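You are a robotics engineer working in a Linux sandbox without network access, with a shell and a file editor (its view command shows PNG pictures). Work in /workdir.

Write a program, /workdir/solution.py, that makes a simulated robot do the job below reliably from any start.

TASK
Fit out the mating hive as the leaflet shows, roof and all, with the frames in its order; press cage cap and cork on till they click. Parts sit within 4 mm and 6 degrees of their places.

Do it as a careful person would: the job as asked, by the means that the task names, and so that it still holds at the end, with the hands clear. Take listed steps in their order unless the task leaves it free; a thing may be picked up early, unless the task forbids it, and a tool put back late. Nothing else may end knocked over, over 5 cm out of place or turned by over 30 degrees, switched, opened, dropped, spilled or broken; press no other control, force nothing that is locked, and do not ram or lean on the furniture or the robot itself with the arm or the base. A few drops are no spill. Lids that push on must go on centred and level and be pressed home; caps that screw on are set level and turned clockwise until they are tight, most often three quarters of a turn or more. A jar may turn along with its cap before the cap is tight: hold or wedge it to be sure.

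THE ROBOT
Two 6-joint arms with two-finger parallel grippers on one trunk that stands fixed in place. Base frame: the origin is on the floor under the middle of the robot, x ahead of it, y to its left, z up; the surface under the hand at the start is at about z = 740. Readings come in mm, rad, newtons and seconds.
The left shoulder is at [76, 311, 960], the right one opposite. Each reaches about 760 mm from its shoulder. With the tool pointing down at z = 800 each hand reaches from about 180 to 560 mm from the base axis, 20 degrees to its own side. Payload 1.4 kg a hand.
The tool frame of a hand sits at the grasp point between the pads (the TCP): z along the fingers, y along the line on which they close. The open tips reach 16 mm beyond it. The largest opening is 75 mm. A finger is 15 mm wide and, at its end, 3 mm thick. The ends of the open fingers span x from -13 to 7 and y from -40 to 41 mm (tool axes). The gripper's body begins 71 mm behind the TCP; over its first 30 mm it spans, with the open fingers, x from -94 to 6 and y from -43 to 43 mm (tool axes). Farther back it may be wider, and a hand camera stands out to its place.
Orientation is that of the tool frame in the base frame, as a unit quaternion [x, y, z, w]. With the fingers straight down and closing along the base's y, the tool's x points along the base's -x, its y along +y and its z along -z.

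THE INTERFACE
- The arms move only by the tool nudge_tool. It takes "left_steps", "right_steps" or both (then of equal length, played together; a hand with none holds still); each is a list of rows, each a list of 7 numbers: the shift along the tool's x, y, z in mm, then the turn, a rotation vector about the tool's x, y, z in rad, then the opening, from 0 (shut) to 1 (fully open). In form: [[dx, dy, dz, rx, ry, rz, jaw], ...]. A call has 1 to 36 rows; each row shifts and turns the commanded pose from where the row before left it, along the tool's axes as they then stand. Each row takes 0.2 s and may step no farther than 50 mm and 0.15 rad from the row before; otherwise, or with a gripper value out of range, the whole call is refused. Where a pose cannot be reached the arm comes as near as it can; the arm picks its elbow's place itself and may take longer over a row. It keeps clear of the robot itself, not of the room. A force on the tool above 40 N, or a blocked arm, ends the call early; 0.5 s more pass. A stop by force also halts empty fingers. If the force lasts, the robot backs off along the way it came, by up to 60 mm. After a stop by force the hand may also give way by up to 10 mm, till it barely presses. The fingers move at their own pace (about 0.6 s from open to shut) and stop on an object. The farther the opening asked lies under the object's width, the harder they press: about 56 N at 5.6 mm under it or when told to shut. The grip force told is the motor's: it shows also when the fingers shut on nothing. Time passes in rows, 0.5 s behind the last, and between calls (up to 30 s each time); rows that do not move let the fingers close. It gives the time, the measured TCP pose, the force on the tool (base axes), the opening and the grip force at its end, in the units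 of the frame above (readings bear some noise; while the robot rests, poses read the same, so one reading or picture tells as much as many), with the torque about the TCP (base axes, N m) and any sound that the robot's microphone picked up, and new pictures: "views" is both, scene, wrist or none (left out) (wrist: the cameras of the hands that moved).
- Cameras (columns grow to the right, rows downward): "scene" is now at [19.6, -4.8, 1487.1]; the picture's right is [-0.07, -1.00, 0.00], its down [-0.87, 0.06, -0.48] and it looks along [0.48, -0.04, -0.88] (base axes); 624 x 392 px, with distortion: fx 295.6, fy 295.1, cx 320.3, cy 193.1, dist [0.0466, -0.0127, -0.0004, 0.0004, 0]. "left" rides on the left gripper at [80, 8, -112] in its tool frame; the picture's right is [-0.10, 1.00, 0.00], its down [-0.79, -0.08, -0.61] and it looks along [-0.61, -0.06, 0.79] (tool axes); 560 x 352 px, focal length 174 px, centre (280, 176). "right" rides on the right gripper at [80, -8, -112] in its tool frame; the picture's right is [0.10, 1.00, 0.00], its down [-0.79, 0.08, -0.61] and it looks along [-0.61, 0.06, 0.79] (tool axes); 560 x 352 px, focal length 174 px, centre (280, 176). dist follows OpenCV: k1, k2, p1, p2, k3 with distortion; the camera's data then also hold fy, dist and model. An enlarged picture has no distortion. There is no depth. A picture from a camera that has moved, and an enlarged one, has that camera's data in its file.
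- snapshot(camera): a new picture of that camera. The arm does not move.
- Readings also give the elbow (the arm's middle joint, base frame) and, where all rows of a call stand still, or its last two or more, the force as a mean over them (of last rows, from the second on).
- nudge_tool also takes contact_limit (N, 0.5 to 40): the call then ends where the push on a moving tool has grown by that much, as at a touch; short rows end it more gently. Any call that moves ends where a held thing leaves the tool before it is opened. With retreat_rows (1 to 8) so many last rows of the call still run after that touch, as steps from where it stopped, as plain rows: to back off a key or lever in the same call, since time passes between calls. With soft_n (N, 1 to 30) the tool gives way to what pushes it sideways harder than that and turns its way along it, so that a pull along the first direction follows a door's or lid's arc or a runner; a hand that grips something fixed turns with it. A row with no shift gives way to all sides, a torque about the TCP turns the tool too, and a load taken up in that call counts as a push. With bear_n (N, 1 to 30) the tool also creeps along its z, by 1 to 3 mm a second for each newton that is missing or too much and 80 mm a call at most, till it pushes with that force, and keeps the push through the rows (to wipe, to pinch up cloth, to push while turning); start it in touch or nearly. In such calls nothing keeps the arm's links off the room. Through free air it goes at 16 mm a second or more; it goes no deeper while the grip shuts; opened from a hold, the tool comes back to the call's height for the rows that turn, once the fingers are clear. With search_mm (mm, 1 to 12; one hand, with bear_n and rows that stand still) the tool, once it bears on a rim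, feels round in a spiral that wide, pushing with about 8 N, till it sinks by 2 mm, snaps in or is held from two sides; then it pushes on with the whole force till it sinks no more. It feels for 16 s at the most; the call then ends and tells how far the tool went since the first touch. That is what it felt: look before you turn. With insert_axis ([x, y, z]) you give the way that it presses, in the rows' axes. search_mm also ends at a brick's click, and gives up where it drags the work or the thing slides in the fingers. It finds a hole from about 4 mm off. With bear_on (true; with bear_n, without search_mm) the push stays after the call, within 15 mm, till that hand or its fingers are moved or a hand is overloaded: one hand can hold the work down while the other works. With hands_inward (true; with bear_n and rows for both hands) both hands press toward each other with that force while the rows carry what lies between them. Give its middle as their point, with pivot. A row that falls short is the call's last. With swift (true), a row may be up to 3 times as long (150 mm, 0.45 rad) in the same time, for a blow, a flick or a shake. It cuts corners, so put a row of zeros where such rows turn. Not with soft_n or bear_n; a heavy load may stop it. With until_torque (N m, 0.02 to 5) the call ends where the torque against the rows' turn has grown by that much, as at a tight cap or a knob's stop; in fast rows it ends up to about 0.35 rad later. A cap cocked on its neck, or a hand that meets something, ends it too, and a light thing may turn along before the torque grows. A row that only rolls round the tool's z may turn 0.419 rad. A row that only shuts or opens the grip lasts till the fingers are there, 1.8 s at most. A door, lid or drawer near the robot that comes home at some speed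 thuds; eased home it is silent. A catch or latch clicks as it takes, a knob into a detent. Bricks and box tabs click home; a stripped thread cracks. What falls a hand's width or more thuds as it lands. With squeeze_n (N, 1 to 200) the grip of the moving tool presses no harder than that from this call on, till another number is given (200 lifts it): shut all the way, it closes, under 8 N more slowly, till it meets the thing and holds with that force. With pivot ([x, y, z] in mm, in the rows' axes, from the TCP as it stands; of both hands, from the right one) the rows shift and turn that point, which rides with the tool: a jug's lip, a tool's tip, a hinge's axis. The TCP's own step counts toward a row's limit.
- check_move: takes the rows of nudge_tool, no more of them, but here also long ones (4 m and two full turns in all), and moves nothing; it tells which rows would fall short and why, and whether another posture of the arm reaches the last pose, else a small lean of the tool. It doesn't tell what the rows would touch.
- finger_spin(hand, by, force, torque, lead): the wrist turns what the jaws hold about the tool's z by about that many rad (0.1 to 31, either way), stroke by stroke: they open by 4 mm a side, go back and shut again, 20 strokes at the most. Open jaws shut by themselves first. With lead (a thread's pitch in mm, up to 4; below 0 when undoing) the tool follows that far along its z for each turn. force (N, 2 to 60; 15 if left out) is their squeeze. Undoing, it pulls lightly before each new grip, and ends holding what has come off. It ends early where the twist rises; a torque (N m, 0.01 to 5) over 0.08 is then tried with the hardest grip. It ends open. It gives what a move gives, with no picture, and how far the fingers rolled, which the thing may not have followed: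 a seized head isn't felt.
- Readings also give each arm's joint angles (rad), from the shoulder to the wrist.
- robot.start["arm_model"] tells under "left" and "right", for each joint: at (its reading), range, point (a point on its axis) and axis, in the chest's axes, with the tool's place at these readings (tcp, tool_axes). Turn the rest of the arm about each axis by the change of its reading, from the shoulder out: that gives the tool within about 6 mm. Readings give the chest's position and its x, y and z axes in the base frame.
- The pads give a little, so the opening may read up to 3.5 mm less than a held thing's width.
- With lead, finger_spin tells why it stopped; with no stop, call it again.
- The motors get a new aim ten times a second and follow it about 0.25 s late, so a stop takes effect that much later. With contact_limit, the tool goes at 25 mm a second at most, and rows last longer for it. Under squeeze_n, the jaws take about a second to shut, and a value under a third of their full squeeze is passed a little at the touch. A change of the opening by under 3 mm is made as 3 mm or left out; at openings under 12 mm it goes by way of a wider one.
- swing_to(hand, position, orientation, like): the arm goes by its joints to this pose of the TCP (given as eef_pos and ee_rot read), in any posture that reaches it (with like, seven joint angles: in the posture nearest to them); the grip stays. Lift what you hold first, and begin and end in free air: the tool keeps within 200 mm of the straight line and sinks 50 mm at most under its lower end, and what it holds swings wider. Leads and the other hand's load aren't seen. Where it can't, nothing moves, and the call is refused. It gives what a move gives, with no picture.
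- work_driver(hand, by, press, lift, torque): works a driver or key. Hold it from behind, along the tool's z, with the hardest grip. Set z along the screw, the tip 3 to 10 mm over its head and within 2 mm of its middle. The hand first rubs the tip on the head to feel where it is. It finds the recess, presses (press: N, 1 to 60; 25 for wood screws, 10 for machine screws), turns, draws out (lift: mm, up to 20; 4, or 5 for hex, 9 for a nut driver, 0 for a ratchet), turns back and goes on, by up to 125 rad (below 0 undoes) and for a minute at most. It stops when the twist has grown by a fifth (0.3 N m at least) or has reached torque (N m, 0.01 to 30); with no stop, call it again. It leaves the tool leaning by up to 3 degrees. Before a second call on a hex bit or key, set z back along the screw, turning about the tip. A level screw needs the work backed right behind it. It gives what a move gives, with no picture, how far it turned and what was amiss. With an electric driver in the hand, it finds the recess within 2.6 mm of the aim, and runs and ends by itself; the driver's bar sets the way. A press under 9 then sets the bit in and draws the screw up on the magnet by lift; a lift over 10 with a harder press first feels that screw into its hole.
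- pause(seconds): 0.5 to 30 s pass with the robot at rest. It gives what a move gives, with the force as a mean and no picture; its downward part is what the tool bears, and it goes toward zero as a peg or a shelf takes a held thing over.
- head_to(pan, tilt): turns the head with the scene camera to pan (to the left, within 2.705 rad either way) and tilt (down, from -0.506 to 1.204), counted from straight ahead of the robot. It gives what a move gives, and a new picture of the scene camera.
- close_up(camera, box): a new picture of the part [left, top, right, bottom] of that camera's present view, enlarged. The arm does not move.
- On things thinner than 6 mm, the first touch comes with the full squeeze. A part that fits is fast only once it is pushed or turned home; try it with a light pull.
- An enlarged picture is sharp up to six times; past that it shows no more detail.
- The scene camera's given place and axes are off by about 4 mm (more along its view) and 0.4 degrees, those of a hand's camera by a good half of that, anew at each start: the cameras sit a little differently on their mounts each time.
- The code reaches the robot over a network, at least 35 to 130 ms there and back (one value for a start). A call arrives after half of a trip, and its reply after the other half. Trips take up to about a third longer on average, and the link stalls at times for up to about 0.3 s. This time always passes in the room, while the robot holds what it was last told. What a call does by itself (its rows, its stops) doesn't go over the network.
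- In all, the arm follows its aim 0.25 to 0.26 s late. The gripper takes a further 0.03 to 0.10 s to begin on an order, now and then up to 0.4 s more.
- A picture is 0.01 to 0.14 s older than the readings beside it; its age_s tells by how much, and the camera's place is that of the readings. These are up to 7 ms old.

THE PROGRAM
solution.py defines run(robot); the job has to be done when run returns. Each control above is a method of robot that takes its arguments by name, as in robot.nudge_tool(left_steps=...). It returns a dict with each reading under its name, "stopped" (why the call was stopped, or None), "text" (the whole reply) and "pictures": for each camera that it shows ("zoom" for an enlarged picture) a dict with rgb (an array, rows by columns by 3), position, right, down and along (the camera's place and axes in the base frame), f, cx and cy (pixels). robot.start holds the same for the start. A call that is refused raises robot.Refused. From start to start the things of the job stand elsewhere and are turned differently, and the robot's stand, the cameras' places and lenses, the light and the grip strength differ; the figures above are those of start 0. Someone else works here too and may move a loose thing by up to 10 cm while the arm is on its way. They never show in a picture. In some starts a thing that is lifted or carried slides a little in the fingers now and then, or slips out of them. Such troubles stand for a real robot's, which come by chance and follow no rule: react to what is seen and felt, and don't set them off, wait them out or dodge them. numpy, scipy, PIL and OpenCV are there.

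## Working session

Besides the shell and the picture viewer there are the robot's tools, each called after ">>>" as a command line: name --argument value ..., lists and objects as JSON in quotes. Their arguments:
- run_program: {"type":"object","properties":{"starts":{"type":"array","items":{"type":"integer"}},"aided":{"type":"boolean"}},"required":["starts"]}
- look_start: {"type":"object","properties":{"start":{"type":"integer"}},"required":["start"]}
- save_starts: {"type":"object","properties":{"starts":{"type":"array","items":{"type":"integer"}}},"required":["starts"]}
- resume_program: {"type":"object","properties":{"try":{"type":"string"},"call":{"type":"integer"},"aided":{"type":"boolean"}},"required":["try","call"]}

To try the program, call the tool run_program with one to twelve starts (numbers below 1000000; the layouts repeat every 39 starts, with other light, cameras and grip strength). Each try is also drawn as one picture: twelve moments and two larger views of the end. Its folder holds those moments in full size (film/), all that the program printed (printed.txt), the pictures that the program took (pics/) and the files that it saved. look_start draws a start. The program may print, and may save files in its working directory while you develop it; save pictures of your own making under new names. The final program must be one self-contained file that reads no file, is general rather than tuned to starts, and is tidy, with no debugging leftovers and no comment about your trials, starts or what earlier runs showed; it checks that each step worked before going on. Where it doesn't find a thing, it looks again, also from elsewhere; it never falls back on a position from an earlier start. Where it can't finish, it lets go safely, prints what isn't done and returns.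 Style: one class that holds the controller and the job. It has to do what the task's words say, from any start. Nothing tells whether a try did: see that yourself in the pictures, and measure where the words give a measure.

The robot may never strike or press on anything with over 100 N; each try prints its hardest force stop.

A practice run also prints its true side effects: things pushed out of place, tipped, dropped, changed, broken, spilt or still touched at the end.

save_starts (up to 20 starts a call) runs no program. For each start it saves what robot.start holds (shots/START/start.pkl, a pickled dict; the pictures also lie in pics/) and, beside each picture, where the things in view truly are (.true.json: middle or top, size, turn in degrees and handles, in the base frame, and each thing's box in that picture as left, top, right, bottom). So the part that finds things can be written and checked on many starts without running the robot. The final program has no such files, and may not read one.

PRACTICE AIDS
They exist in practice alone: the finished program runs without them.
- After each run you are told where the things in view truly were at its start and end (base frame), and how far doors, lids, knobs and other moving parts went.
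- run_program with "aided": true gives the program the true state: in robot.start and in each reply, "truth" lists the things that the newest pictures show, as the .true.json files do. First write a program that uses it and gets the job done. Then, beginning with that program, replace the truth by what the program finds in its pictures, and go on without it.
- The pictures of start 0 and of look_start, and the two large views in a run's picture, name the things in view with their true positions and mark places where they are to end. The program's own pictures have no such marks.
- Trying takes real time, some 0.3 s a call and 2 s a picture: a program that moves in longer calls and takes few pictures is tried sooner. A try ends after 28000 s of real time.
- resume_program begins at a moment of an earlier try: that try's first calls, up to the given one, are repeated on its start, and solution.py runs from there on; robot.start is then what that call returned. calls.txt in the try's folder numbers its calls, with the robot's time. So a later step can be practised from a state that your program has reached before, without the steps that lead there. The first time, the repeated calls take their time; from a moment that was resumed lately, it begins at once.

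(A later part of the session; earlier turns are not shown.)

```bash
cd /workdir && cat dev/vis.py dev/parts.py; cat solution.py
```

```text
import numpy as np, cv2
from scipy.spatial import ConvexHull
from scipy.spatial.transform import Rotation as Rot
from kin import pose,rot,inv

def solid(points,colour):
    P=np.asarray(points,float); hull=ConvexHull(P)
    planes=hull.equations[np.unique(hull.equations.round(4)+0.0,axis=0,return_index=True)[1]]
    on=np.abs(P@planes[:,:3].T+planes[:,3])<2e-2
    edges=[]
    for i in range(len(P)):
        for j in range(i):
            f=np.flatnonzero(on[i]&on[j])
            if len(f)>=2: edges.append((P[i],P[j],planes[f[0],:3],planes[f[1],:3]))
    c=(P.min(0)+P.max(0))/2
    return dict(points=P,planes=planes,edges=np.array(edges),colour=np.array(colour,float),centre=c,radius=np.linalg.norm(P-c,axis=1).max())
def block(xs,ys,zs,colour): return solid([(x,y,z) for x in xs for y in ys for z in zs],colour)
def drum(r,zs,colour,n=24,at=(0,0)):
    a=np.arange(n)*2*np.pi/n; r=np.broadcast_to(r,2)
    return solid([(at[0]+k*np.cos(t),at[1]+k*np.sin(t),z) for k,z in zip(r,zs) for t in a],colour)
def apply(T,X): return X@T[:3,:3].T+T[:3,3]

def view(p):
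    "picture -> camera pose, intrinsics, log colour"
    v=dict(T=pose(p['position'],Rot.from_matrix(np.c_[p['right'],p['down'],p['along']]).as_matrix()),f=p['f'],c=np.array([p['cx'],p['cy']])-0.5,rgb=p['rgb'])
    v['log']=np.log(cv2.GaussianBlur(p['rgb'].astype(np.float32),(0,0),0.8)+12)
    return v
def pixels(v,X): return v['c']+v['f']*X[...,:2]/X[...,2:]

def cast(bodies,D):
    "rays D (camera frame, z=1) against bodies [(solids, pose in camera)] -> depth, body, colour, normal"
    n=len(D); depth=np.full(n,np.inf); who=np.full(n,-1); col=np.zeros((n,3)); nor=np.zeros((n,3))
    U=D/np.linalg.norm(D,axis=1,keepdims=True)
    for k,(solids,T) in enumerate(bodies):
        o=-T[:3,:3].T@T[:3,3]; L=D@T[:3,:3]; V=U@T[:3,:3]
        for s in solids:
            c=s['centre']-o; far=c@c-s['radius']**2
            idx=np.flatnonzero(V@c>np.sqrt(far)) if far>0 else np.arange(n)
            if not len(idx): continue
            N=s['planes'][:,:3]; den=L[idx]@N.T; num=-(N@o+s['planes'][:,3])
            t=num/np.where(np.abs(den)<1e-12,1e-12,den)
            near=np.where(den<0,t,-np.inf); face=near.argmax(1); t0=near.max(1)
            hit=(t0<np.where(den<0,np.inf,t).min(1))&(t0>1)&(t0<depth[idx]-1e-6)
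            i=idx[hit]; depth[i]=t0[hit]; who[i]=k; col[i]=s['colour']; nor[i]=N[face[hit]]@T[:3,:3].T
    return depth,who,col,nor

def outline(v,bodies,k,step=6,border=4):
    "edge points of body k that show in the view"
    solids,T=bodies[k]; E=np.concatenate([s['edges'] for s in solids])
    o=-T[:3,:3].T@T[:3,3]
    fa=((o-E[:,0])*E[:,2]).sum(1)>0; fb=((o-E[:,0])*E[:,3]).sum(1)>0
    keep=np.flatnonzero((fa!=fb)|(fa&fb&((E[:,2]*E[:,3]).sum(1)<0.8))); E=E[keep]
    d=E[:,1]-E[:,0]; A,B=apply(T,E[:,0]),apply(T,E[:,1]); A[:,2]=A[:,2].clip(30); B[:,2]=B[:,2].clip(30)
    cnt=np.clip(np.round(np.linalg.norm(pixels(v,A)-pixels(v,B),axis=1)/step),1,150).astype(int)
    e=np.repeat(np.arange(len(E)),cnt); s=(np.arange(len(e))-np.repeat(np.cumsum(cnt)-cnt,cnt)+0.5)/cnt[e]
    P=E[e,0]+d[e]*s[:,None]; X=apply(T,P); t=d[e]@T[:3,:3].T
    H,W=v['rgb'].shape[:2]; uv=pixels(v,X)
    ok=(X[:,2]>20)&(uv>border).all(1)&(uv<(W-border,H-border)).all(1)
    P,X,t,uv,e,s=P[ok],X[ok],t[ok],uv[ok],keep[e[ok]],s[ok]
    g=t[:,:2]-X[:,:2]/X[:,2:]*t[:,2:]; n=np.c_[-g[:,1],g[:,0]]; n/=np.linalg.norm(n,axis=1,keepdims=True)+1e-12
    D=X/X[:,2:]; off=np.c_[n,np.zeros(len(n))]*(0.05/X[:,2:])
    dep,who,col,nor=(a.reshape(2,len(n),*a.shape[1:]) for a in cast(bodies,np.r_[D-off,D+off]))
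    with np.errstate(invalid='ignore'):
        seen=(np.abs(dep.min(0)-X[:,2])<1.0)&(who==k).any(0)
        real=((nor[0]*nor[1]).sum(1)<0.85)|(np.abs(col[0]-col[1]).sum(1)>1)|(np.abs(dep[0]-dep[1])>2)
    ok=seen&real
    return dict(P=P[ok],uv=uv[ok],n=n[ok],e=e[ok],s=s[ok],col=col[:,ok],nor=nor[:,ok],who=who[:,ok],dep=dep[:,ok])

def profiles(v,uv,n,L):
    "colour step across each edge point, at offsets -L..L px"
    s=np.arange(-L-1,L+2,dtype=np.float32); t=np.c_[-n[:,1],n[:,0]]; acc=0
    for a in (-2,0,2):
        m=((uv+a*t)[:,None]+s[None,:,None]*n[:,None]).astype(np.float32)
        acc=acc+cv2.remap(v['log'],m[...,0],m[...,1],cv2.INTER_LINEAR,borderMode=cv2.BORDER_REPLICATE)
    return (acc[:,2:]-acc[:,:-2])/3

def draw(v,bodies,ks=None,scale=1,step=5):
    im=cv2.resize(v['rgb'][...,::-1],None,fx=scale,fy=scale,interpolation=cv2.INTER_CUBIC)
    for k in ks if ks is not None else range(len(bodies)):
        for u in (outline(v,bodies,k,step/scale)['uv']+0.5)*scale-0.5:
            im[int(round(u[1])),int(round(u[0]))]=(255,255,0)
    return im

def peaks(G,floor=0.02):
    S=np.linalg.norm(G,axis=2); a,b,c=S[:,:-2],S[:,1:-1],S[:,2:]
    top=(b>=a)&(b>c)&(b>floor)
    sub=0.5*(a-c)/np.minimum(a-2*b+c,-1e-9)
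    L=(S.shape[1]-1)//2
    return np.where(top,b,0),np.arange(-L+1,L)+np.where(top,sub,0)

def jac(v,X,n,centre):
    "px along n for a twist (mm, rad) about centre, camera axes"
    g=np.c_[n,-(n*X[:,:2]).sum(1)/X[:,2]]*(v['f']/X[:,2:])
    return np.c_[g,np.cross(X-centre,g)]
def twist(x,centre):
    R=Rot.from_rotvec(x[3:]).as_matrix(); return pose(centre+x[:3]-R@centre,R)

def simplefit(v,bodies,k,sig=(10,10,10,.05,.05,.05),widths=(14,8,4,2,1.2,1)):
    bodies=list(bodies); solids,T=bodies[k]; x0=np.zeros(6)
    for w in widths:
        o=outline(v,bodies,k); X=apply(T,o['P']); c=X.mean(0); J=jac(v,X,o['n'],c)
        S,pos=peaks(profiles(v,o['uv'],o['n'],int(2.5*w)+3)); S=S/(S+0.15); x=np.zeros(6)
        for it in range(8):
            r=pos-(J@x)[:,None]; W=S*np.exp(-0.5*(r/w)**2); tot=W.sum(1); y=(W*pos).sum(1)/(tot+1e-9); wt=tot/(tot+0.1)/w**2
            Pr=np.diag(1/np.array(sig)**2)
            x=np.linalg.solve(J.T@(J*wt[:,None])+Pr,J.T@(wt*y)-Pr@x0)
        x0+=x; T=twist(x,c)@T; bodies[k]=(solids,T)
    return T
from vis import *
YEL=(185,160,50); WOOD=(190,145,90); PLY=(205,170,115); STEEL=(170,170,172); DARK=(75,45,32); GREEN=(60,135,80); WHITE=(215,212,200); RED=(185,35,40); CORK=(175,130,78); GREY=(130,132,138); OAK=(160,105,55)
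pm=lambda a:(-a,a)
def mirror(a,b): return [(a,b),(-b,-a)]
def box(w=66,ledge=123,fl=28,lip=75,end=105,g0=35,g1=48.5,gz0=19,gz1=63,gy=86,sp=41.5,sill=6,slot=16,sx=46,ent=39,t0=-99,tp=35,tw=5.5,tz=131,tl=102):
    S=[block(pm(119),pm(80),(slot,fl),YEL),block(pm(sx),pm(80),(0,sill),OAK)]
    S+=[block(x,pm(80),(0,slot),YEL) for x in mirror(sx,119)]
    S+=[block(x,pm(80),(fl,135),YEL) for x in mirror(end,119)]
    S+=[block(pm(end),y,(ledge,135),YEL) for y in mirror(lip,80)]
    S+=[block(pm(end),(w,80),(fl,ledge),YEL),block(pm(end),(-80,-w),(ent,ledge),YEL)]
    S+=[block(x,(-80,-w),(fl,ent),YEL) for x in mirror(30,end)]
    S+=[block(x,(-89,-gy),(gz0,gz1),OAK) for x in mirror(g0,g1)]+[block(x,(-gy,-80),(gz0,gz1),OAK) for x in mirror(sp,g1)]
    for y in mirror(w+.3,lip):
        S+=[block((t0+tp*i-tw,t0+tp*i+tw),y,(ledge,tz),STEEL) for i in range(5)]+[block((tl-2,end),y,(ledge,tz),STEEL)]
    return S
def crown(t=6,rim=8,rib=6,ribz=30,cx=-29,cy=-33,cw=6.5,cl=18,kx=72,ky=44,kw=13,kl=13):
    S=[block(pm(119),y,(0,30),WOOD) for y in mirror(80-rim,80)]+[block(x,pm(80-rim),(0,30),WOOD) for x in mirror(119-rim,119)]
    S=[block(pm(119),y,(t,30),WOOD) for y in mirror(80-rim,80)]+[block(x,pm(80-rim),(t,30),WOOD) for x in mirror(119-rim,119)]
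    S+=[block(pm(119-rim),pm(rib),(t,ribz),WOOD)]
    for (y0,y1),x,y,w,l in (((-80,0),cx,cy,cw,cl),((0,80),kx,ky,kw,kl)):
        S+=[block((-119,x-w),(y0,y1),(0,t),PLY),block((x+w,119),(y0,y1),(0,t),PLY),block((x-w,x+w),(y0,y-l),(0,t),PLY),block((x-w,x+w),(y+l,y1),(0,t),PLY)]
    return S
def roof(a=129,b=90,z0=42,z1=45,hx=60,hy=8,hz=66):
    return [block(pm(a),pm(b),(0,z0),YEL),block(pm(129.5),pm(90.5),(z0,z1),GREY),block(pm(hx),pm(hy),(z1,hz),WOOD)]
def frame(tb=84,so=60,si=54,bb=6,sw=9.5,comb=6,lab=35,lw=8.5,label=DARK):
    S=[block(pm(9.5),pm(73),(tb,94),WOOD),block(pm(sw),pm(si),(0,bb),WOOD),block(pm(comb),pm(si),(bb,tb),(110,70,25)),block(pm(lw),pm(lab),(94,94.2),label)]
    return S+[block(pm(sw),y,(0,tb),WOOD) for y in mirror(si,so)]
def feeder(tb=84,so=58,wi=20,si=55):
    S=[block(x,pm(so),(0,94),GREEN) for x in mirror(wi,23)]+[block(pm(wi),y,(0,94),GREEN) for y in mirror(si,so)]
    return S+[block(pm(23),y,(tb,94),GREEN) for y in mirror(so,73)]+[block(pm(wi),pm(si),(0,3),GREEN)]
def floater(t=4,r=6): return [block(pm(17),pm(52),(0,t),WOOD),drum(r,(t,84),WOOD)]
def cage(bx=5.5,by=16,z0=58,z1=66,r=6,gy=12,g0=8,g1=50):
    return [block(pm(bx),pm(by),(0,z0),WHITE),block(pm(9),pm(20),(z0,z1),WHITE),drum(r,(z1,73),WHITE)]
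def cap(r=9.5,h=12): return [drum(r,(0,h),RED)]
def cork(r=17.8,h=24): return [drum(r,(0,h),CORK)]
def landing(t=8,kx=7,k0=-37,k1=-23,w=45,l=39.5): return [block(pm(w),pm(l),(0,t),WOOD),block(pm(kx),(k0,k1),(t,26),WOOD)]
def guard(t=4,h=46,hx=4,hz0=26,hz1=40,ty=24,tz1=56,tz0=44,ty0=26):
    return [block(pm(40),(-t,0),(0,h),STEEL),solid([(x,y,z) for x in pm(hx) for y,z in ((-t,hz0),(-t,hz1),(-ty+6,tz1),(-ty0,tz0))],STEEL)]
def rack(base=4,r0=84,ri=62,ro=74,post=8,by=74):
    return [block(pm(125),pm(by),(0,base),DARK)]+[block(pm(125),y,(r0,94),DARK) for y in mirror(ri,ro)]+[block(x,y,(base,r0),DARK) for y in mirror(ri,ro) for x in mirror(125-post,125)]
def pblock(): return [block(pm(50),pm(45),(0,24),DARK)]
import sys; sys.path.insert(0,'/workdir/dev')
from kin import *
import pickle,time
def run(robot):
    log=dict(start={k:v for k,v in robot.start.items() if k!='pictures'},tiles=[],wrist=[],moves=[])
    rng=np.random.default_rng(int(robot.start['left_eef_pos'][1]*10))
    robot.swing_to(hand='right',position=[130,-560,1000],orientation=[0,1,0,0])
    robot.swing_to(hand='left',position=[130,560,1000],orientation=[0,1,0,0])
    r=robot.head_to(pan=0,tilt=0.95); pc=r['pictures']['scene']; log['scene']=r; truth=r['truth']
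    uv=project(pc,[(x,y,z) for x,y,z in ((300,640,740),(300,-660,740),(190,0,740),(800,0,830))])
    lo,hi=np.maximum(uv.min(0),0),np.minimum(uv.max(0),(624,392))
    w=int(np.ceil(max((hi-lo)[0]/3,(hi-lo)[1]/2*1.6)/8)*8); hh=w*5//8
    l=int(np.clip((lo[0]+hi[0])/2-1.5*w,0,624-3*w)); t=int(np.clip((lo[1]+hi[1])/2-hh,0,392-2*hh))
    for j in range(2):
        for i in range(3): log['tiles'].append(robot.close_up(camera='scene',box=[l+i*w,t+j*hh,l+i*w+w,t+j*hh+hh]))
    th={t['name']:t for t in truth}
    b=np.array(th['hive box']['centre']); k=np.array(th['frame rack']['centre']); c=np.array(th['crown board']['centre'])
    for h,tg,eye in (('left',k+[130,0,-40],k+[110,20,290]),('left',b+[150,60,-60],b+[60,120,270]),('left',b+[-60,0,0],b+[-150,100,230]),
                     ('right',b+[150,-40,-60],b+[60,-100,270]),('right',c,c+[-30,60,240]),('right',b,b+[-100,-100,230])):
        T=safeview(h,tg,eye,truth,zmin=935,margin=15,seed=int(rng.integers(1000)),n=150000)
        if T is None: continue
        try: swing(robot,h,T)
        except robot.Refused as e: print(e); continue
        log['wrist'].append((h,T,robot.nudge_tool(**{h+'_steps':[[0,0,0,0,0,0,1]]*4},views='wrist')))
        if eye[2]==b[2]+230 and h=='left': robot.swing_to(hand='left',position=[130,560,1000],orientation=[0,1,0,0])
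    pickle.dump(log,open('data.pkl','wb'))
```

View /workdir/start0/pics/000_scene.png

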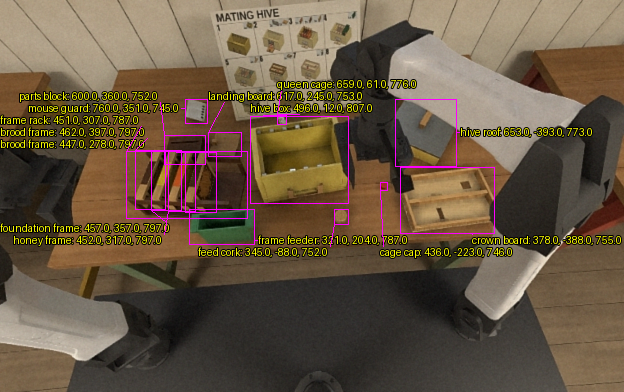

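```bash
cd /workdir && cat tools/mont.py tools/meas.py tools/bundle.py tools/sum2.py; python3 tools/sum2.py; cat start0/pics/000_scene.json; ls start0/pics shots/0/pics; cat shots/0/pics/*scene.true.json | head -c 3000
```

```text
import sys,cv2,numpy as np
def mont(files,out,cols=2,scale=1.0,label=True):
    ims=[cv2.imread(f) if isinstance(f,str) else f for f in files]
    if scale!=1: ims=[cv2.resize(i,None,fx=scale,fy=scale,interpolation=cv2.INTER_CUBIC if scale>1 else cv2.INTER_AREA) for i in ims]
    h=max(i.shape[0] for i in ims);w=max(i.shape[1] for i in ims)
    rows=(len(ims)+cols-1)//cols
    M=np.zeros((rows*h,cols*w,3),np.uint8)
    for k,i in enumerate(ims):
        y,x=(k//cols)*h,(k%cols)*w
        M[y:y+i.shape[0],x:x+i.shape[1]]=i
        if label and isinstance(files[k],str):
            p=files[k].split('/')
            cv2.putText(M,(p[1].split('_')[-1] if len(p)>2 else '')+' '+p[-1][:-4],(x+3,y+12),0,0.42,(0,255,255),1)
    cv2.imwrite(out,M)
if __name__=='__main__':
    mont(sys.argv[4:],sys.argv[1],int(sys.argv[2]),float(sys.argv[3]))
import sys; sys.path.insert(0,'/workdir/dev'); sys.path.insert(0,'/workdir/tools')
from kin import *
from mont import mont
import cv2,pickle
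def pic(r): return list(r['pictures'].values())[0]
def rect(p,O,U,V,ur,vr,k=3,grid=10,gain=1):
    "view of the plane O+uU+vV, v upward"
    u=np.arange(ur[0],ur[1],1/k); v=np.arange(vr[1],vr[0],-1/k)
    X=np.array(O)+u[None,:,None]*np.array(U)+v[:,None,None]*np.array(V)
    uv=project(p,X).astype(np.float32)-0.5
    im=cv2.remap(np.ascontiguousarray(p['rgb'][...,::-1]),uv[...,0],uv[...,1],cv2.INTER_CUBIC)
    im=np.clip(255*(im/255.)**(1/gain),0,255).astype(np.uint8); o=im.copy()
    for a in range(int(np.ceil(ur[0]/grid))*grid,int(ur[1]),grid):
        x=int(round((a-ur[0])*k)); cv2.line(o,(x,0),(x,im.shape[0]),(255,255,0),1)
    for a in range(int(np.ceil(vr[0]/grid))*grid,int(vr[1]),grid):
        y=int(round((vr[1]-a)*k)); cv2.line(o,(0,y),(im.shape[1],y),(255,255,0),1)
    im=cv2.addWeighted(im,0.72,o,0.28,0)
    g2=grid*(2 if grid*k<36 else 1)
    for a in range(int(np.ceil(ur[0]/g2))*g2,int(ur[1]),g2): cv2.putText(im,str(a),(int((a-ur[0])*k)-8,10),0,0.35,(255,255,255),1)
    for a in range(int(np.ceil(vr[0]/g2))*g2,int(vr[1]),g2): cv2.putText(im,str(a),(0,int((vr[1]-a)*k)+3),0,0.35,(255,255,255),1)
    return im
from vis import *
def aspic(v,Tc):
    "picture dict whose world is the body's frame"
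    C=inv(Tc); return dict(rgb=v['rgb'],position=C[:3,3],right=C[:3,0],down=C[:3,1],along=C[:3,2],f=v['f'],cx=v['c'][0]+.5,cy=v['c'][1]+.5)
def truthpose(d,n,off=(0,0,0),k=0):
    t=[t for t in d['scene']['truth'] if t['name']==n][k]
    return pose([*t['centre'][:2],t['foot_top_z'][0]],rot([0,0,1],np.radians(t['yaw'])))@pose(off)
def gridfit(v,bodies,k,px=30,sig=(10,10,10,.05,.05,.05),widths=(6,3,2,1.2,1)):
    "coarse picture shift first, then the fine fit"
    S,T=bodies[k]; o=outline(v,bodies,k,4); G=np.linalg.norm(profiles(v,o['uv'],o['n'],int(px*1.5)),axis=2)
    G=cv2.GaussianBlur(G/(G+0.15),(9,1),2); L=int(px*1.5)
    sh=np.mgrid[-px:px+1:2,-px:px+1:2].reshape(2,-1).T
    sc=G[np.arange(len(G))[None],np.round(sh@o['n'].T).astype(int).clip(-L,L)+L].mean(1)
    b=sh[sc.argmax()]; z=apply(T,o['P'])[:,2].mean()
    bodies=list(bodies); bodies[k]=(S,pose([*(b*z/v['f']),0])@T)
    return simplefit(v,bodies,k,sig,widths)
from meas import *
from parts import *
import inspect
def defaults(fn): return {k:float(p.default) for k,p in inspect.signature(fn).parameters.items() if np.isscalar(p.default)}
def bundle(fn,views,free=None,iters=5,ws=(3,2,1.5,1,1),psig=3,prior=None):
    "views: list of [view, pose, others, sig]"
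    par=defaults(fn); par.update(prior or {}); names=free or list(par); p0=np.array([par[n] for n in names]); m=len(names)
    for w in ws:
        S=fn(**par); E=np.concatenate([s['edges'] for s in S]); dE=[]
        for n in names:
            E2=np.concatenate([s['edges'] for s in fn(**{**par,n:par[n]+0.01})]); dE.append((E2-E)[:,:2]/0.01 if E2.shape==E.shape else 0*E[:,:2])
        dE=np.array(dE); N=m+6*len(views); A=np.zeros((N,N)); b=np.zeros(N); cs=[]
        A[:m,:m]+=np.eye(m)/psig**2; b[:m]+=(p0-[par[n] for n in names])/psig**2
        for i,(v,T,oth,sig) in enumerate(views):
            o=outline(v,[(S,T)]+oth,0,4); X=apply(T,o['P']); c=T[:3,3]; cs.append(c); J=jac(v,X,o['n'],c)
            dP=dE[:,o['e'],0]*(1-o['s'])[None,:,None]+dE[:,o['e'],1]*o['s'][None,:,None]
            Jp=np.einsum('mnk,nk->nm',dP@T[:3,:3].T,J[:,:3])
            k=max(1,v['f']/c[2]/2.0); ww=w*k
            G,pos=peaks(profiles(v,o['uv'],o['n'],int(2.5*ww)+3)); G=G/(G+0.15); W=G*np.exp(-0.5*(pos/ww)**2); tot=W.sum(1); y=(W*pos).sum(1)/(tot+1e-9); wt=tot/(tot+0.15)/k**2/4
            F=np.zeros((len(J),N)); F[:,:m]=Jp; F[:,m+6*i:m+6*i+6]=J
            A+=F.T@(F*wt[:,None]); b+=F.T@(wt*y); A[m+6*i:m+6*i+6,m+6*i:m+6*i+6]+=np.diag(1/np.array(sig)**2)
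        x=np.linalg.solve(A,b)
        for j,n in enumerate(names): par[n]+=x[j]
        for i,vw in enumerate(views): vw[1]=twist(x[m+6*i:m+6*i+6],cs[i])@vw[1]
    sd=np.sqrt(np.diag(np.linalg.inv(A)))
    print(fn.__name__,' '.join('%s=%.1f(%.1f)'%(n,par[n],sd[j]) for j,n in enumerate(names)))
    return par
DATA=[pickle.load(open(f'/workdir/runs/{r}/data.pkl','rb')) for r in ('008_start0','008_start11','009_start18','009_start22')]
def headviews(name,S,off=(0,0,0),key=None,flip=False):
    out=[]
    for d in DATA:
        if (key or name) not in d: continue
        v=view(pic(d[key or name])); T=inv(v['T'])@truthpose(d,name,off); sig=(3,3,1,.004,.004,.004)
        out.append([v,gridfit(v,[(S,T)],0,20,(5,5,2,.01,.01,.01)),[],sig])
    return out
def show(fn,par,views,scale=1.5,pad=25):
    S=fn(**par); out=[]
    for v,T,oth,_ in views:
        uv=outline(v,[(S,T)],0)['uv']; lo=np.maximum(uv.min(0)-pad,0).astype(int); hi=(uv.max(0)+pad).astype(int)
        k=min(520/(hi[0]-lo[0]),380/(hi[1]-lo[1]),4)
        im=draw(v,[(S,T)]+oth,[0],k,4); out.append(im[int(lo[1]*k):int(hi[1]*k),int(lo[0]*k):int(hi[0]*k)])
    return out
import json,glob,sys
names=['hive box','mouse guard','landing board','parts block','frame feeder','feeder float','queen cage','cage cap','feed cork','crown board','hive roof','frame rack']
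print(names)
for s in range(40):
    th={}
    for c in ['scene','left','right']:
        d=json.load(open(f'shots/{s}/pics/000_{c}.true.json'))
        for t in d['things']:
            th[t['name']]=t
    o=[]
    for n in names:
        if n in th:
            t=th[n]; c=t['centre']
            o.append('%d,%d'%(c[0],c[1])+(',%d'%c[2] if n in('mouse guard','landing board') or t['tilt'] else '')+('' if n in('cage cap','feed cork') else '/%d'%t['yaw'])+('t%d'%t['tilt'] if t['tilt'] else ''))
        else: o.append('-')
    print(s,'|'.join(o))
['hive box', 'mouse guard', 'landing board', 'parts block', 'frame feeder', 'feeder float', 'queen cage', 'cage cap', 'feed cork', 'crown board', 'hive roof', 'frame rack']
0 496,12/-83|760,351,745/-179t60|617,245,753/170|600,360/-90|321,204/1|642,-65/1|659,61/108|436,-223|345,-88|378,-388/-86|653,-393/-35|451,307/-97
1 578,-44/-88|-|-|-|539,201/-89|434,-20/6|796,139/23|380,52|442,-187|479,-369/-89|708,-384/-97|538,286/-89
2 469,-38/-89|-|561,196,753/-91|600,310/-90|363,173/-95|319,37/6|749,131/101|-|329,-109|380,-362/-91|619,-341/93|370,258/-95
3 470,-21/-21|459,441,745/-176t60|550,191,753/42|500,360/-90|430,514/-85|240,89/17|648,346/92|261,-38|254,-89|302,-318/-93|506,-317/-93|292,297/-88
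4 609,-92/59|770,388,745/135t60|694,152,753/-119|-|393,58/-166|564,154/167|626,450/6|409,-150|407,-84|437,-410/-96|709,-425/17|440,276/-87
5 577,-67/95|541,258,745/106t60|680,192,753/66|-|403,-87/178|338,42/4|575,355/96|506,-274|332,-210|450,-450/-66|701,-433/-98|410,253/-87
6 528,-114/-92|739,1,745/-24t60|691,130,753/179|-|490,113/-97|367,-66/10|364,136/154|-|469,-290|436,-484/-93|655,-423/-85|500,198/-97
7 550,-111/-16|785,297,745/144t60|669,138,753/-76|600,260/-90|458,112/-83|373,-12/-3|657,343/-131|484,-289|319,-197|387,-471/-83|608,-424/-92|448,196/-83
8 501,-165/-83|689,296,745/-48t60|674,-7,753/-3|600,210/-90|348,-109/-8|645,-132/168|506,370/101|349,-294|318,-220|429,-467/-93|624,-458/-89|440,151/-86
9 409,9/-100|516,478,760/-114t29|477,230,753/93|461,443/-88|315,299/-86|236,149/128|589,183/51|605,-154|236,-18|304,-292/-88|555,-331/-7|309,383/-86
10 383,-87/-94|428,351,745/104t60|566,-30,753/-21|500,260/-90|289,101/-85|224,-114/21|269,356/-85|-|256,-261|301,-442/-75|583,-481/-148|282,186/-85
11 393,-4/-87|567,98,745/-167t60|559,-82,753/-85|500,360/-90|319,222/-97|238,76/-162|197,303/-66|235,-97|221,-163|273,-326/-91|498,-320/-83|329,307/-97
12 543,-74/-98|757,136,745/-129t60|616,123,753/-161|600,260/-90|422,129/-79|330,-148/-5|-|396,-121|386,-251|395,-452/-88|616,-367/-84|406,212/-79
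13 441,-139/-89|533,321,745/85t60|645,-6,753/-58|600,210/-90|405,86/-93|307,-281/170|684,184/-144|395,-334|307,-56|377,-499/-85|589,-441/-93|409,171/-93
14 476,-210/-9|647,226,745/-43t60|568,31,753/29|550,210/-90|378,79/-94|275,-83/-117|370,-36/63|505,-372|468,-34|354,-468/-85|559,-552/-92|383,164/-94
15 365,-79/-3|750,344,745/137t60|595,25,753/-17|550,360/-90|435,102/-70|287,92/19|622,133/-140|-|641,-77|360,-324/-93|596,-360/2|363,337/-68
16 568,-132/-93|651,102,745/-51t60|761,62,753/104|-|518,68/-89|421,-74/-20|733,-81/-25|497,-314|437,-300|477,-472/-94|686,-485/-85|517,153/-89
17 464,-40/95|470,436,745/-144t60|658,148,753/169|600,310/-90|656,-5/164|301,140/176|556,146/174|348,-208|325,-2|380,-377/-92|609,-350/-95|433,240/-83
18 588,-62/-95|730,394,745/-97t60|634,175,753/55|-|445,162/-93|439,-129/-165|329,378/-154|344,66|389,-19|390,-391/-80|618,-367/-89|450,247/-93
19 508,60/166|495,257,745/-76t60|660,238,753/-12|550,410/-90|329,295/-86|276,116/45|447,399/-45|317,-124|330,-53|308,-360/-88|520,-292/-100|323,380/-86
20 436,50/-90|428,572,745/158t60|545,288,753/-9|550,410/-90|370,265/-88|295,87/-1|530,500/41|363,-111|258,177|325,-298/-91|546,-264/-99|367,350/-88
21 608,-37/166|667,252,745/-83t60|696,138,753/2|-|457,489/-103|408,26/7|580,506/63|416,-203|418,-129|425,-360/-94|640,-336/-95|431,255/-93
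22 489,-10/-86|665,462,745/43t60|578,219,753/-44|600,360/-90|424,250/-83|323,-14/91|415,502/-86|380,-207|-|381,-372/-92|594,-324/-93|414,335/-83
23 463,30/-15|688,463,745/157t60|473,256,753/86|500,410/-90|306,283/-99|263,84/39|595,373/-131|299,-26|348,-190|259,-369/-90|559,-309/173|318,368/-99
24 443,-44/-98|391,479,745/175t60|581,183,753/-131|550,310/-90|370,163/-94|600,-37/15|728,283/-160|305,54|277,-159|356,-385/87|566,-340/-98|375,248/-94
25 490,-87/171|378,441,745/-103t60|549,201,753/177|550,310/-90|447,67/94|321,55/1|618,98/-110|319,-34|286,-157|342,-368/-87|547,-353/-86|370,250/-90
26 450,-59/-94|627,197,745/-2t60|631,-66,753/-120|-|376,157/-84|301,-95/-6|689,303/-175|331,-251|590,51|321,-422/-90|544,-338/-91|367,241/-84
27 627,30/-174|639,472,745/91t60|706,215,753/-5|-|418,215/-91|407,80/-29|554,220/162|442,-40|362,-210|465,-389/-86|667,-228/-90|420,300/-91
28 620,-50/156|798,279,745/7t60|673,192,753/-163|-|443,193/-98|406,68/8|584,363/163|435,-59|411,-164|448,-417/-76|675,-324/-89|455,277/-98
29 434,-48/-90|-|582,79,753/94|550,310/-90|368,153/-103|278,-96/151|297,412/-44|-|332,-273|320,-463/93|534,-331/-82|387,236/-103
30 543,36/16|720,292,745/118t60|612,228,753/-81|-|445,257/-76|370,-146/-78|704,369/151|378,-67|342,-2|390,-355/-89|633,-265/-91|424,340/-76
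31 386,-28/-91|634,291,745/-84t60|555,140,753/-99|500,310/-90|541,-24/-160|253,-38/0|468,163/-140|316,-186|267,-221|278,-402/-90|513,-322/-90|307,286/-84
32 342,-104/177|410,421,745/108t60|472,98,753/40|500,310/-90|273,190/-90|564,-176/-145|651,209/148|488,-236|362,93|296,-359/-89|579,-446/20|273,275/-90
33 445,-66/-165|620,257,745/-151t60|564,159,753/-164|525,283/-89|344,203/-74|239,15/86|607,369/121|255,-193|237,-59|271,-410/-90|498,-377/-92|320,285/-74
34 451,-108/-90|643,315,745/156t60|533,109,753/100|551,316/-106|359,134/-93|329,-86/-2|251,95/18|282,-156|298,15|334,-437/-95|566,-414/-91|363,219/-93
35 424,59/-95|674,452,745/-147t60|581,279,753/-144|550,410/-90|397,290/-87|280,-7/-4|597,115/-147|-|368,-128|352,-403/-99|574,-273/-93|392,375/-87
36 487,-81/-87|700,215,745/-126t60|657,-27,753/163|600,260/-90|483,414/-113|342,-68/-10|638,138/12|-|338,-187|374,-400/-87|624,-398/-86|419,192/-95
37 514,-51/174|464,136,745/174t60|560,224,753/-94|550,360/-90|334,483/-102|305,59/113|572,106/-137|307,141|303,-37|335,-310/-91|555,-358/103|370,300/-90
38 485,-100/-90|561,137,745/155t60|680,33,753/-1|600,260/-90|420,113/-89|325,-46/-89|300,46/37|-|335,-187|380,-383/-86|652,-521/26|419,198/-89
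39 496,12/-83|760,351,745/-179t60|617,245,753/170|600,360/-90|321,204/1|642,-65/1|659,61/108|436,-223|345,-88|378,-388/-86|653,-393/-35|451,307/-97
{"position": [19.6, -4.8, 1487.1], "right": [-0.0735, -0.9973, 0.0], "down": [-0.8744, 0.0645, -0.4809], "along": [0.4796, -0.0354, -0.8768], "f": 295.6, "cx": 320.3, "cy": 193.1, "fy": 295.1, "dist": [0.0466, -0.0127, -0.0004, 0.0004, 0], "model": "radial", "age_s": 0.114}shots/0/pics:
000_left.json
000_left.png
000_left.true.json
000_right.json
000_right.png
000_right.true.json
000_scene.json
000_scene.png
000_scene.true.json

start0/pics:
000_left.json
000_left.png
000_right.json
000_right.png
000_scene.json
000_scene.png
{"time_s": 0.0, "things": [{"name": "hive box", "centre": [496.0, 12.0, 807.0], "size": [238.0, 169.0, 135.0], "yaw": -83.0, "tilt": 0, "foot_top_z": [740.0, 875.0], "box": [250, 116, 348, 203]}, {"name": "landing board", "centre": [617.0, 245.0, 753.0], "size": [90.0, 79.0, 26.0], "yaw": 170.0, "tilt": 0, "foot_top_z": [740.0, 766.0], "box": [208, 132, 241, 156]}, {"name": "mouse guard", "centre": [760.0, 351.0, 745.0], "size": [80.0, 26.0, 56.0], "yaw": -179.0, "tilt": 60, "foot_top_z": [720.0, 771.0], "box": [185, 99, 207, 123]}, {"name": "foundation frame", "centre": [457.0, 357.0, 797.0], "size": [19.0, 146.0, 94.0], "yaw": -97.0, "tilt": 0, "foot_top_z": [750.0, 844.0], "box": [151, 150, 181, 210]}, {"name": "brood frame", "centre": [447.0, 278.0, 797.0], "size": [19.0, 146.0, 94.0], "yaw": -97.0, "tilt": 0, "foot_top_z": [750.0, 844.0], "box": [185, 152, 216, 212]}, {"name": "brood frame", "centre": [462.0, 397.0, 797.0], "size": [19.0, 146.0, 94.0], "yaw": -97.0, "tilt": 0, "foot_top_z": [750.0, 844.0], "box": [135, 150, 165, 209]}, {"name": "honey frame", "centre": [452.0, 317.0, 797.0], "size":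 [19.0, 146.0, 94.0], "yaw": -97.0, "tilt": 0, "foot_top_z": [750.0, 844.0], "box": [168, 151, 195, 211]}, {"name": "frame feeder", "centre": [321.0, 204.0, 787.0], "size": [46.0, 146.0, 94.0], "yaw": 1.0, "tilt": 0, "foot_top_z": [740.0, 834.0], "box": [189, 209, 254, 244]}, {"name": "feeder float", "centre": [642.0, -65.0, 782.0], "size": [34.0, 104.0, 84.0], "yaw": 1.0, "tilt": 0, "foot_top_z": [740.0, 824.0]}, {"name": "crown board", "centre": [378.0, -388.0, 755.0], "size": [238.0, 160.0, 30.0], "yaw": -86.0, "tilt": 0, "foot_top_z": [740.0, 770.0], "box": [400, 167, 494, 233]}, {"name": "queen cage", "centre": [659.0, 61.0, 776.0], "size": [18.0, 40.0, 73.0], "yaw": 108.0, "tilt": 0, "foot_top_z": [740.0, 813.0], "box": [277, 114, 286, 124]}, {"name": "hive roof", "centre": [653.0, -393.0, 773.0], "size": [259.0, 181.0, 66.0], "yaw": -35.0, "tilt": 0, "foot_top_z": [740.0, 806.0], "box": [395, 99, 456, 166]}, {"name": "cage cap", "centre": [436.0, -223.0, 746.0], "size": [19.0, 19.0, 12.0], "yaw": 62.0, "tilt": 0, "foot_top_z": [740.0, 752.0], "box": [380, 182, 387, 190]}, {"name": "feed cork", "centre": [345.0, -88.0, 752.0], "size": [36.0, 35.0, 24.0], "yaw": -13.0, "tilt": 0, "foot_top_z": [740.0, 764.0], "box": [334, 209, 348, 224]}, {"name": "frame rack", "centre": [451.0, 307.0, 787.0], "size": [250.0, 148.0, 94.0], "yaw": -97.0, "tilt": 0, "foot_top_z": [740.0, 834.0], "box": [126, 151, 247, 218]}, {"name": "parts block", "centre": [600.0, 360.0, 752.0], "size": [100.0, 90.0, 24.0], "yaw": -90.0, "tilt": 0, "foot_top_z": [740.0, 764.0], "box": [164, 135, 205, 164]}]}
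```

```bash
cd /workdir && ls runs/004_start0 runs/004_start0/pics runs/005_start0/pics runs/008_start0/pics runs/002_start1/pics | head -150
```

```text
runs/002_start1/pics:
000_left.json
000_left.png
000_right.json
000_right.png
000_scene.json
000_scene.png

runs/004_start0:
calls.txt
film
film.png
pics
printed.txt
solution.py

runs/004_start0/pics:
000_left.json
000_left.png
000_right.json
000_right.png
000_scene.json
000_scene.png
003_scene.json
003_scene.png
004_zoom.json
004_zoom.png
005_zoom.json
005_zoom.png
006_zoom.json
006_zoom.png
007_zoom.json
007_zoom.png
008_zoom.json
008_zoom.png
009_zoom.json
009_zoom.png
010_zoom.json
010_zoom.png
011_zoom.json
011_zoom.png
012_zoom.json
012_zoom.png
013_zoom.json
013_zoom.png
014_zoom.json
014_zoom.png
015_zoom.json
015_zoom.png
016_zoom.json
016_zoom.png
017_zoom.json
017_zoom.png
018_zoom.json
018_zoom.png
019_zoom.json
019_zoom.png

runs/005_start0/pics:
000_left.json
000_left.png
000_right.json
000_right.png
000_scene.json
000_scene.png
003_scene.json
003_scene.png
004_zoom.json
004_zoom.png
005_zoom.json
005_zoom.png
006_zoom.json
006_zoom.png
007_zoom.json
007_zoom.png

runs/008_start0/pics:
000_left.json
000_left.png
000_right.json
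000_right.png
000_scene.json
000_scene.png
003_scene.json
003_scene.png
004_zoom.json
004_zoom.png
005_zoom.json
005_zoom.png
006_zoom.json
006_zoom.png
007_zoom.json
007_zoom.png
008_zoom.json
008_zoom.png
009_zoom.json
009_zoom.png
010_zoom.json
010_zoom.png
011_zoom.json
011_zoom.png
012_zoom.json
012_zoom.png
013_zoom.json
013_zoom.png
018_left.json
018_left.png
019_zoom.json
019_zoom.png
025_left.json
025_left.png
026_zoom.json
026_zoom.png
032_left.json
032_left.png
033_zoom.json
033_zoom.png
037_left.json
037_left.png
038_zoom.json
038_zoom.png
043_left.json
043_left.png
044_zoom.json
044_zoom.png
050_left.json
050_left.png
051_zoom.json
051_zoom.png
057_left.json
057_left.png
058_zoom.json
058_zoom.png
064_right.json
064_right.png
065_zoom.json
065_zoom.png
070_left.json
070_left.png
071_zoom.json
071_zoom.png
077_left.json
077_left.png
078_zoom.json
078_zoom.png
083_left.json
083_left.png
084_zoom.json
084_zoom.png
085_left.json
```

```bash
cd /workdir && python3 tools/mont.py view/a.png 3 0.8 runs/004_start0/pics/003_scene.png runs/004_start0/pics/00[4-9]_zoom.png runs/004_start0/pics/01[0-4]_zoom.png && python3 tools/mont.py view/b.png 2 1 runs/005_start0/pics/00[4-7]_zoom.png
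```

```text
(no output)
```

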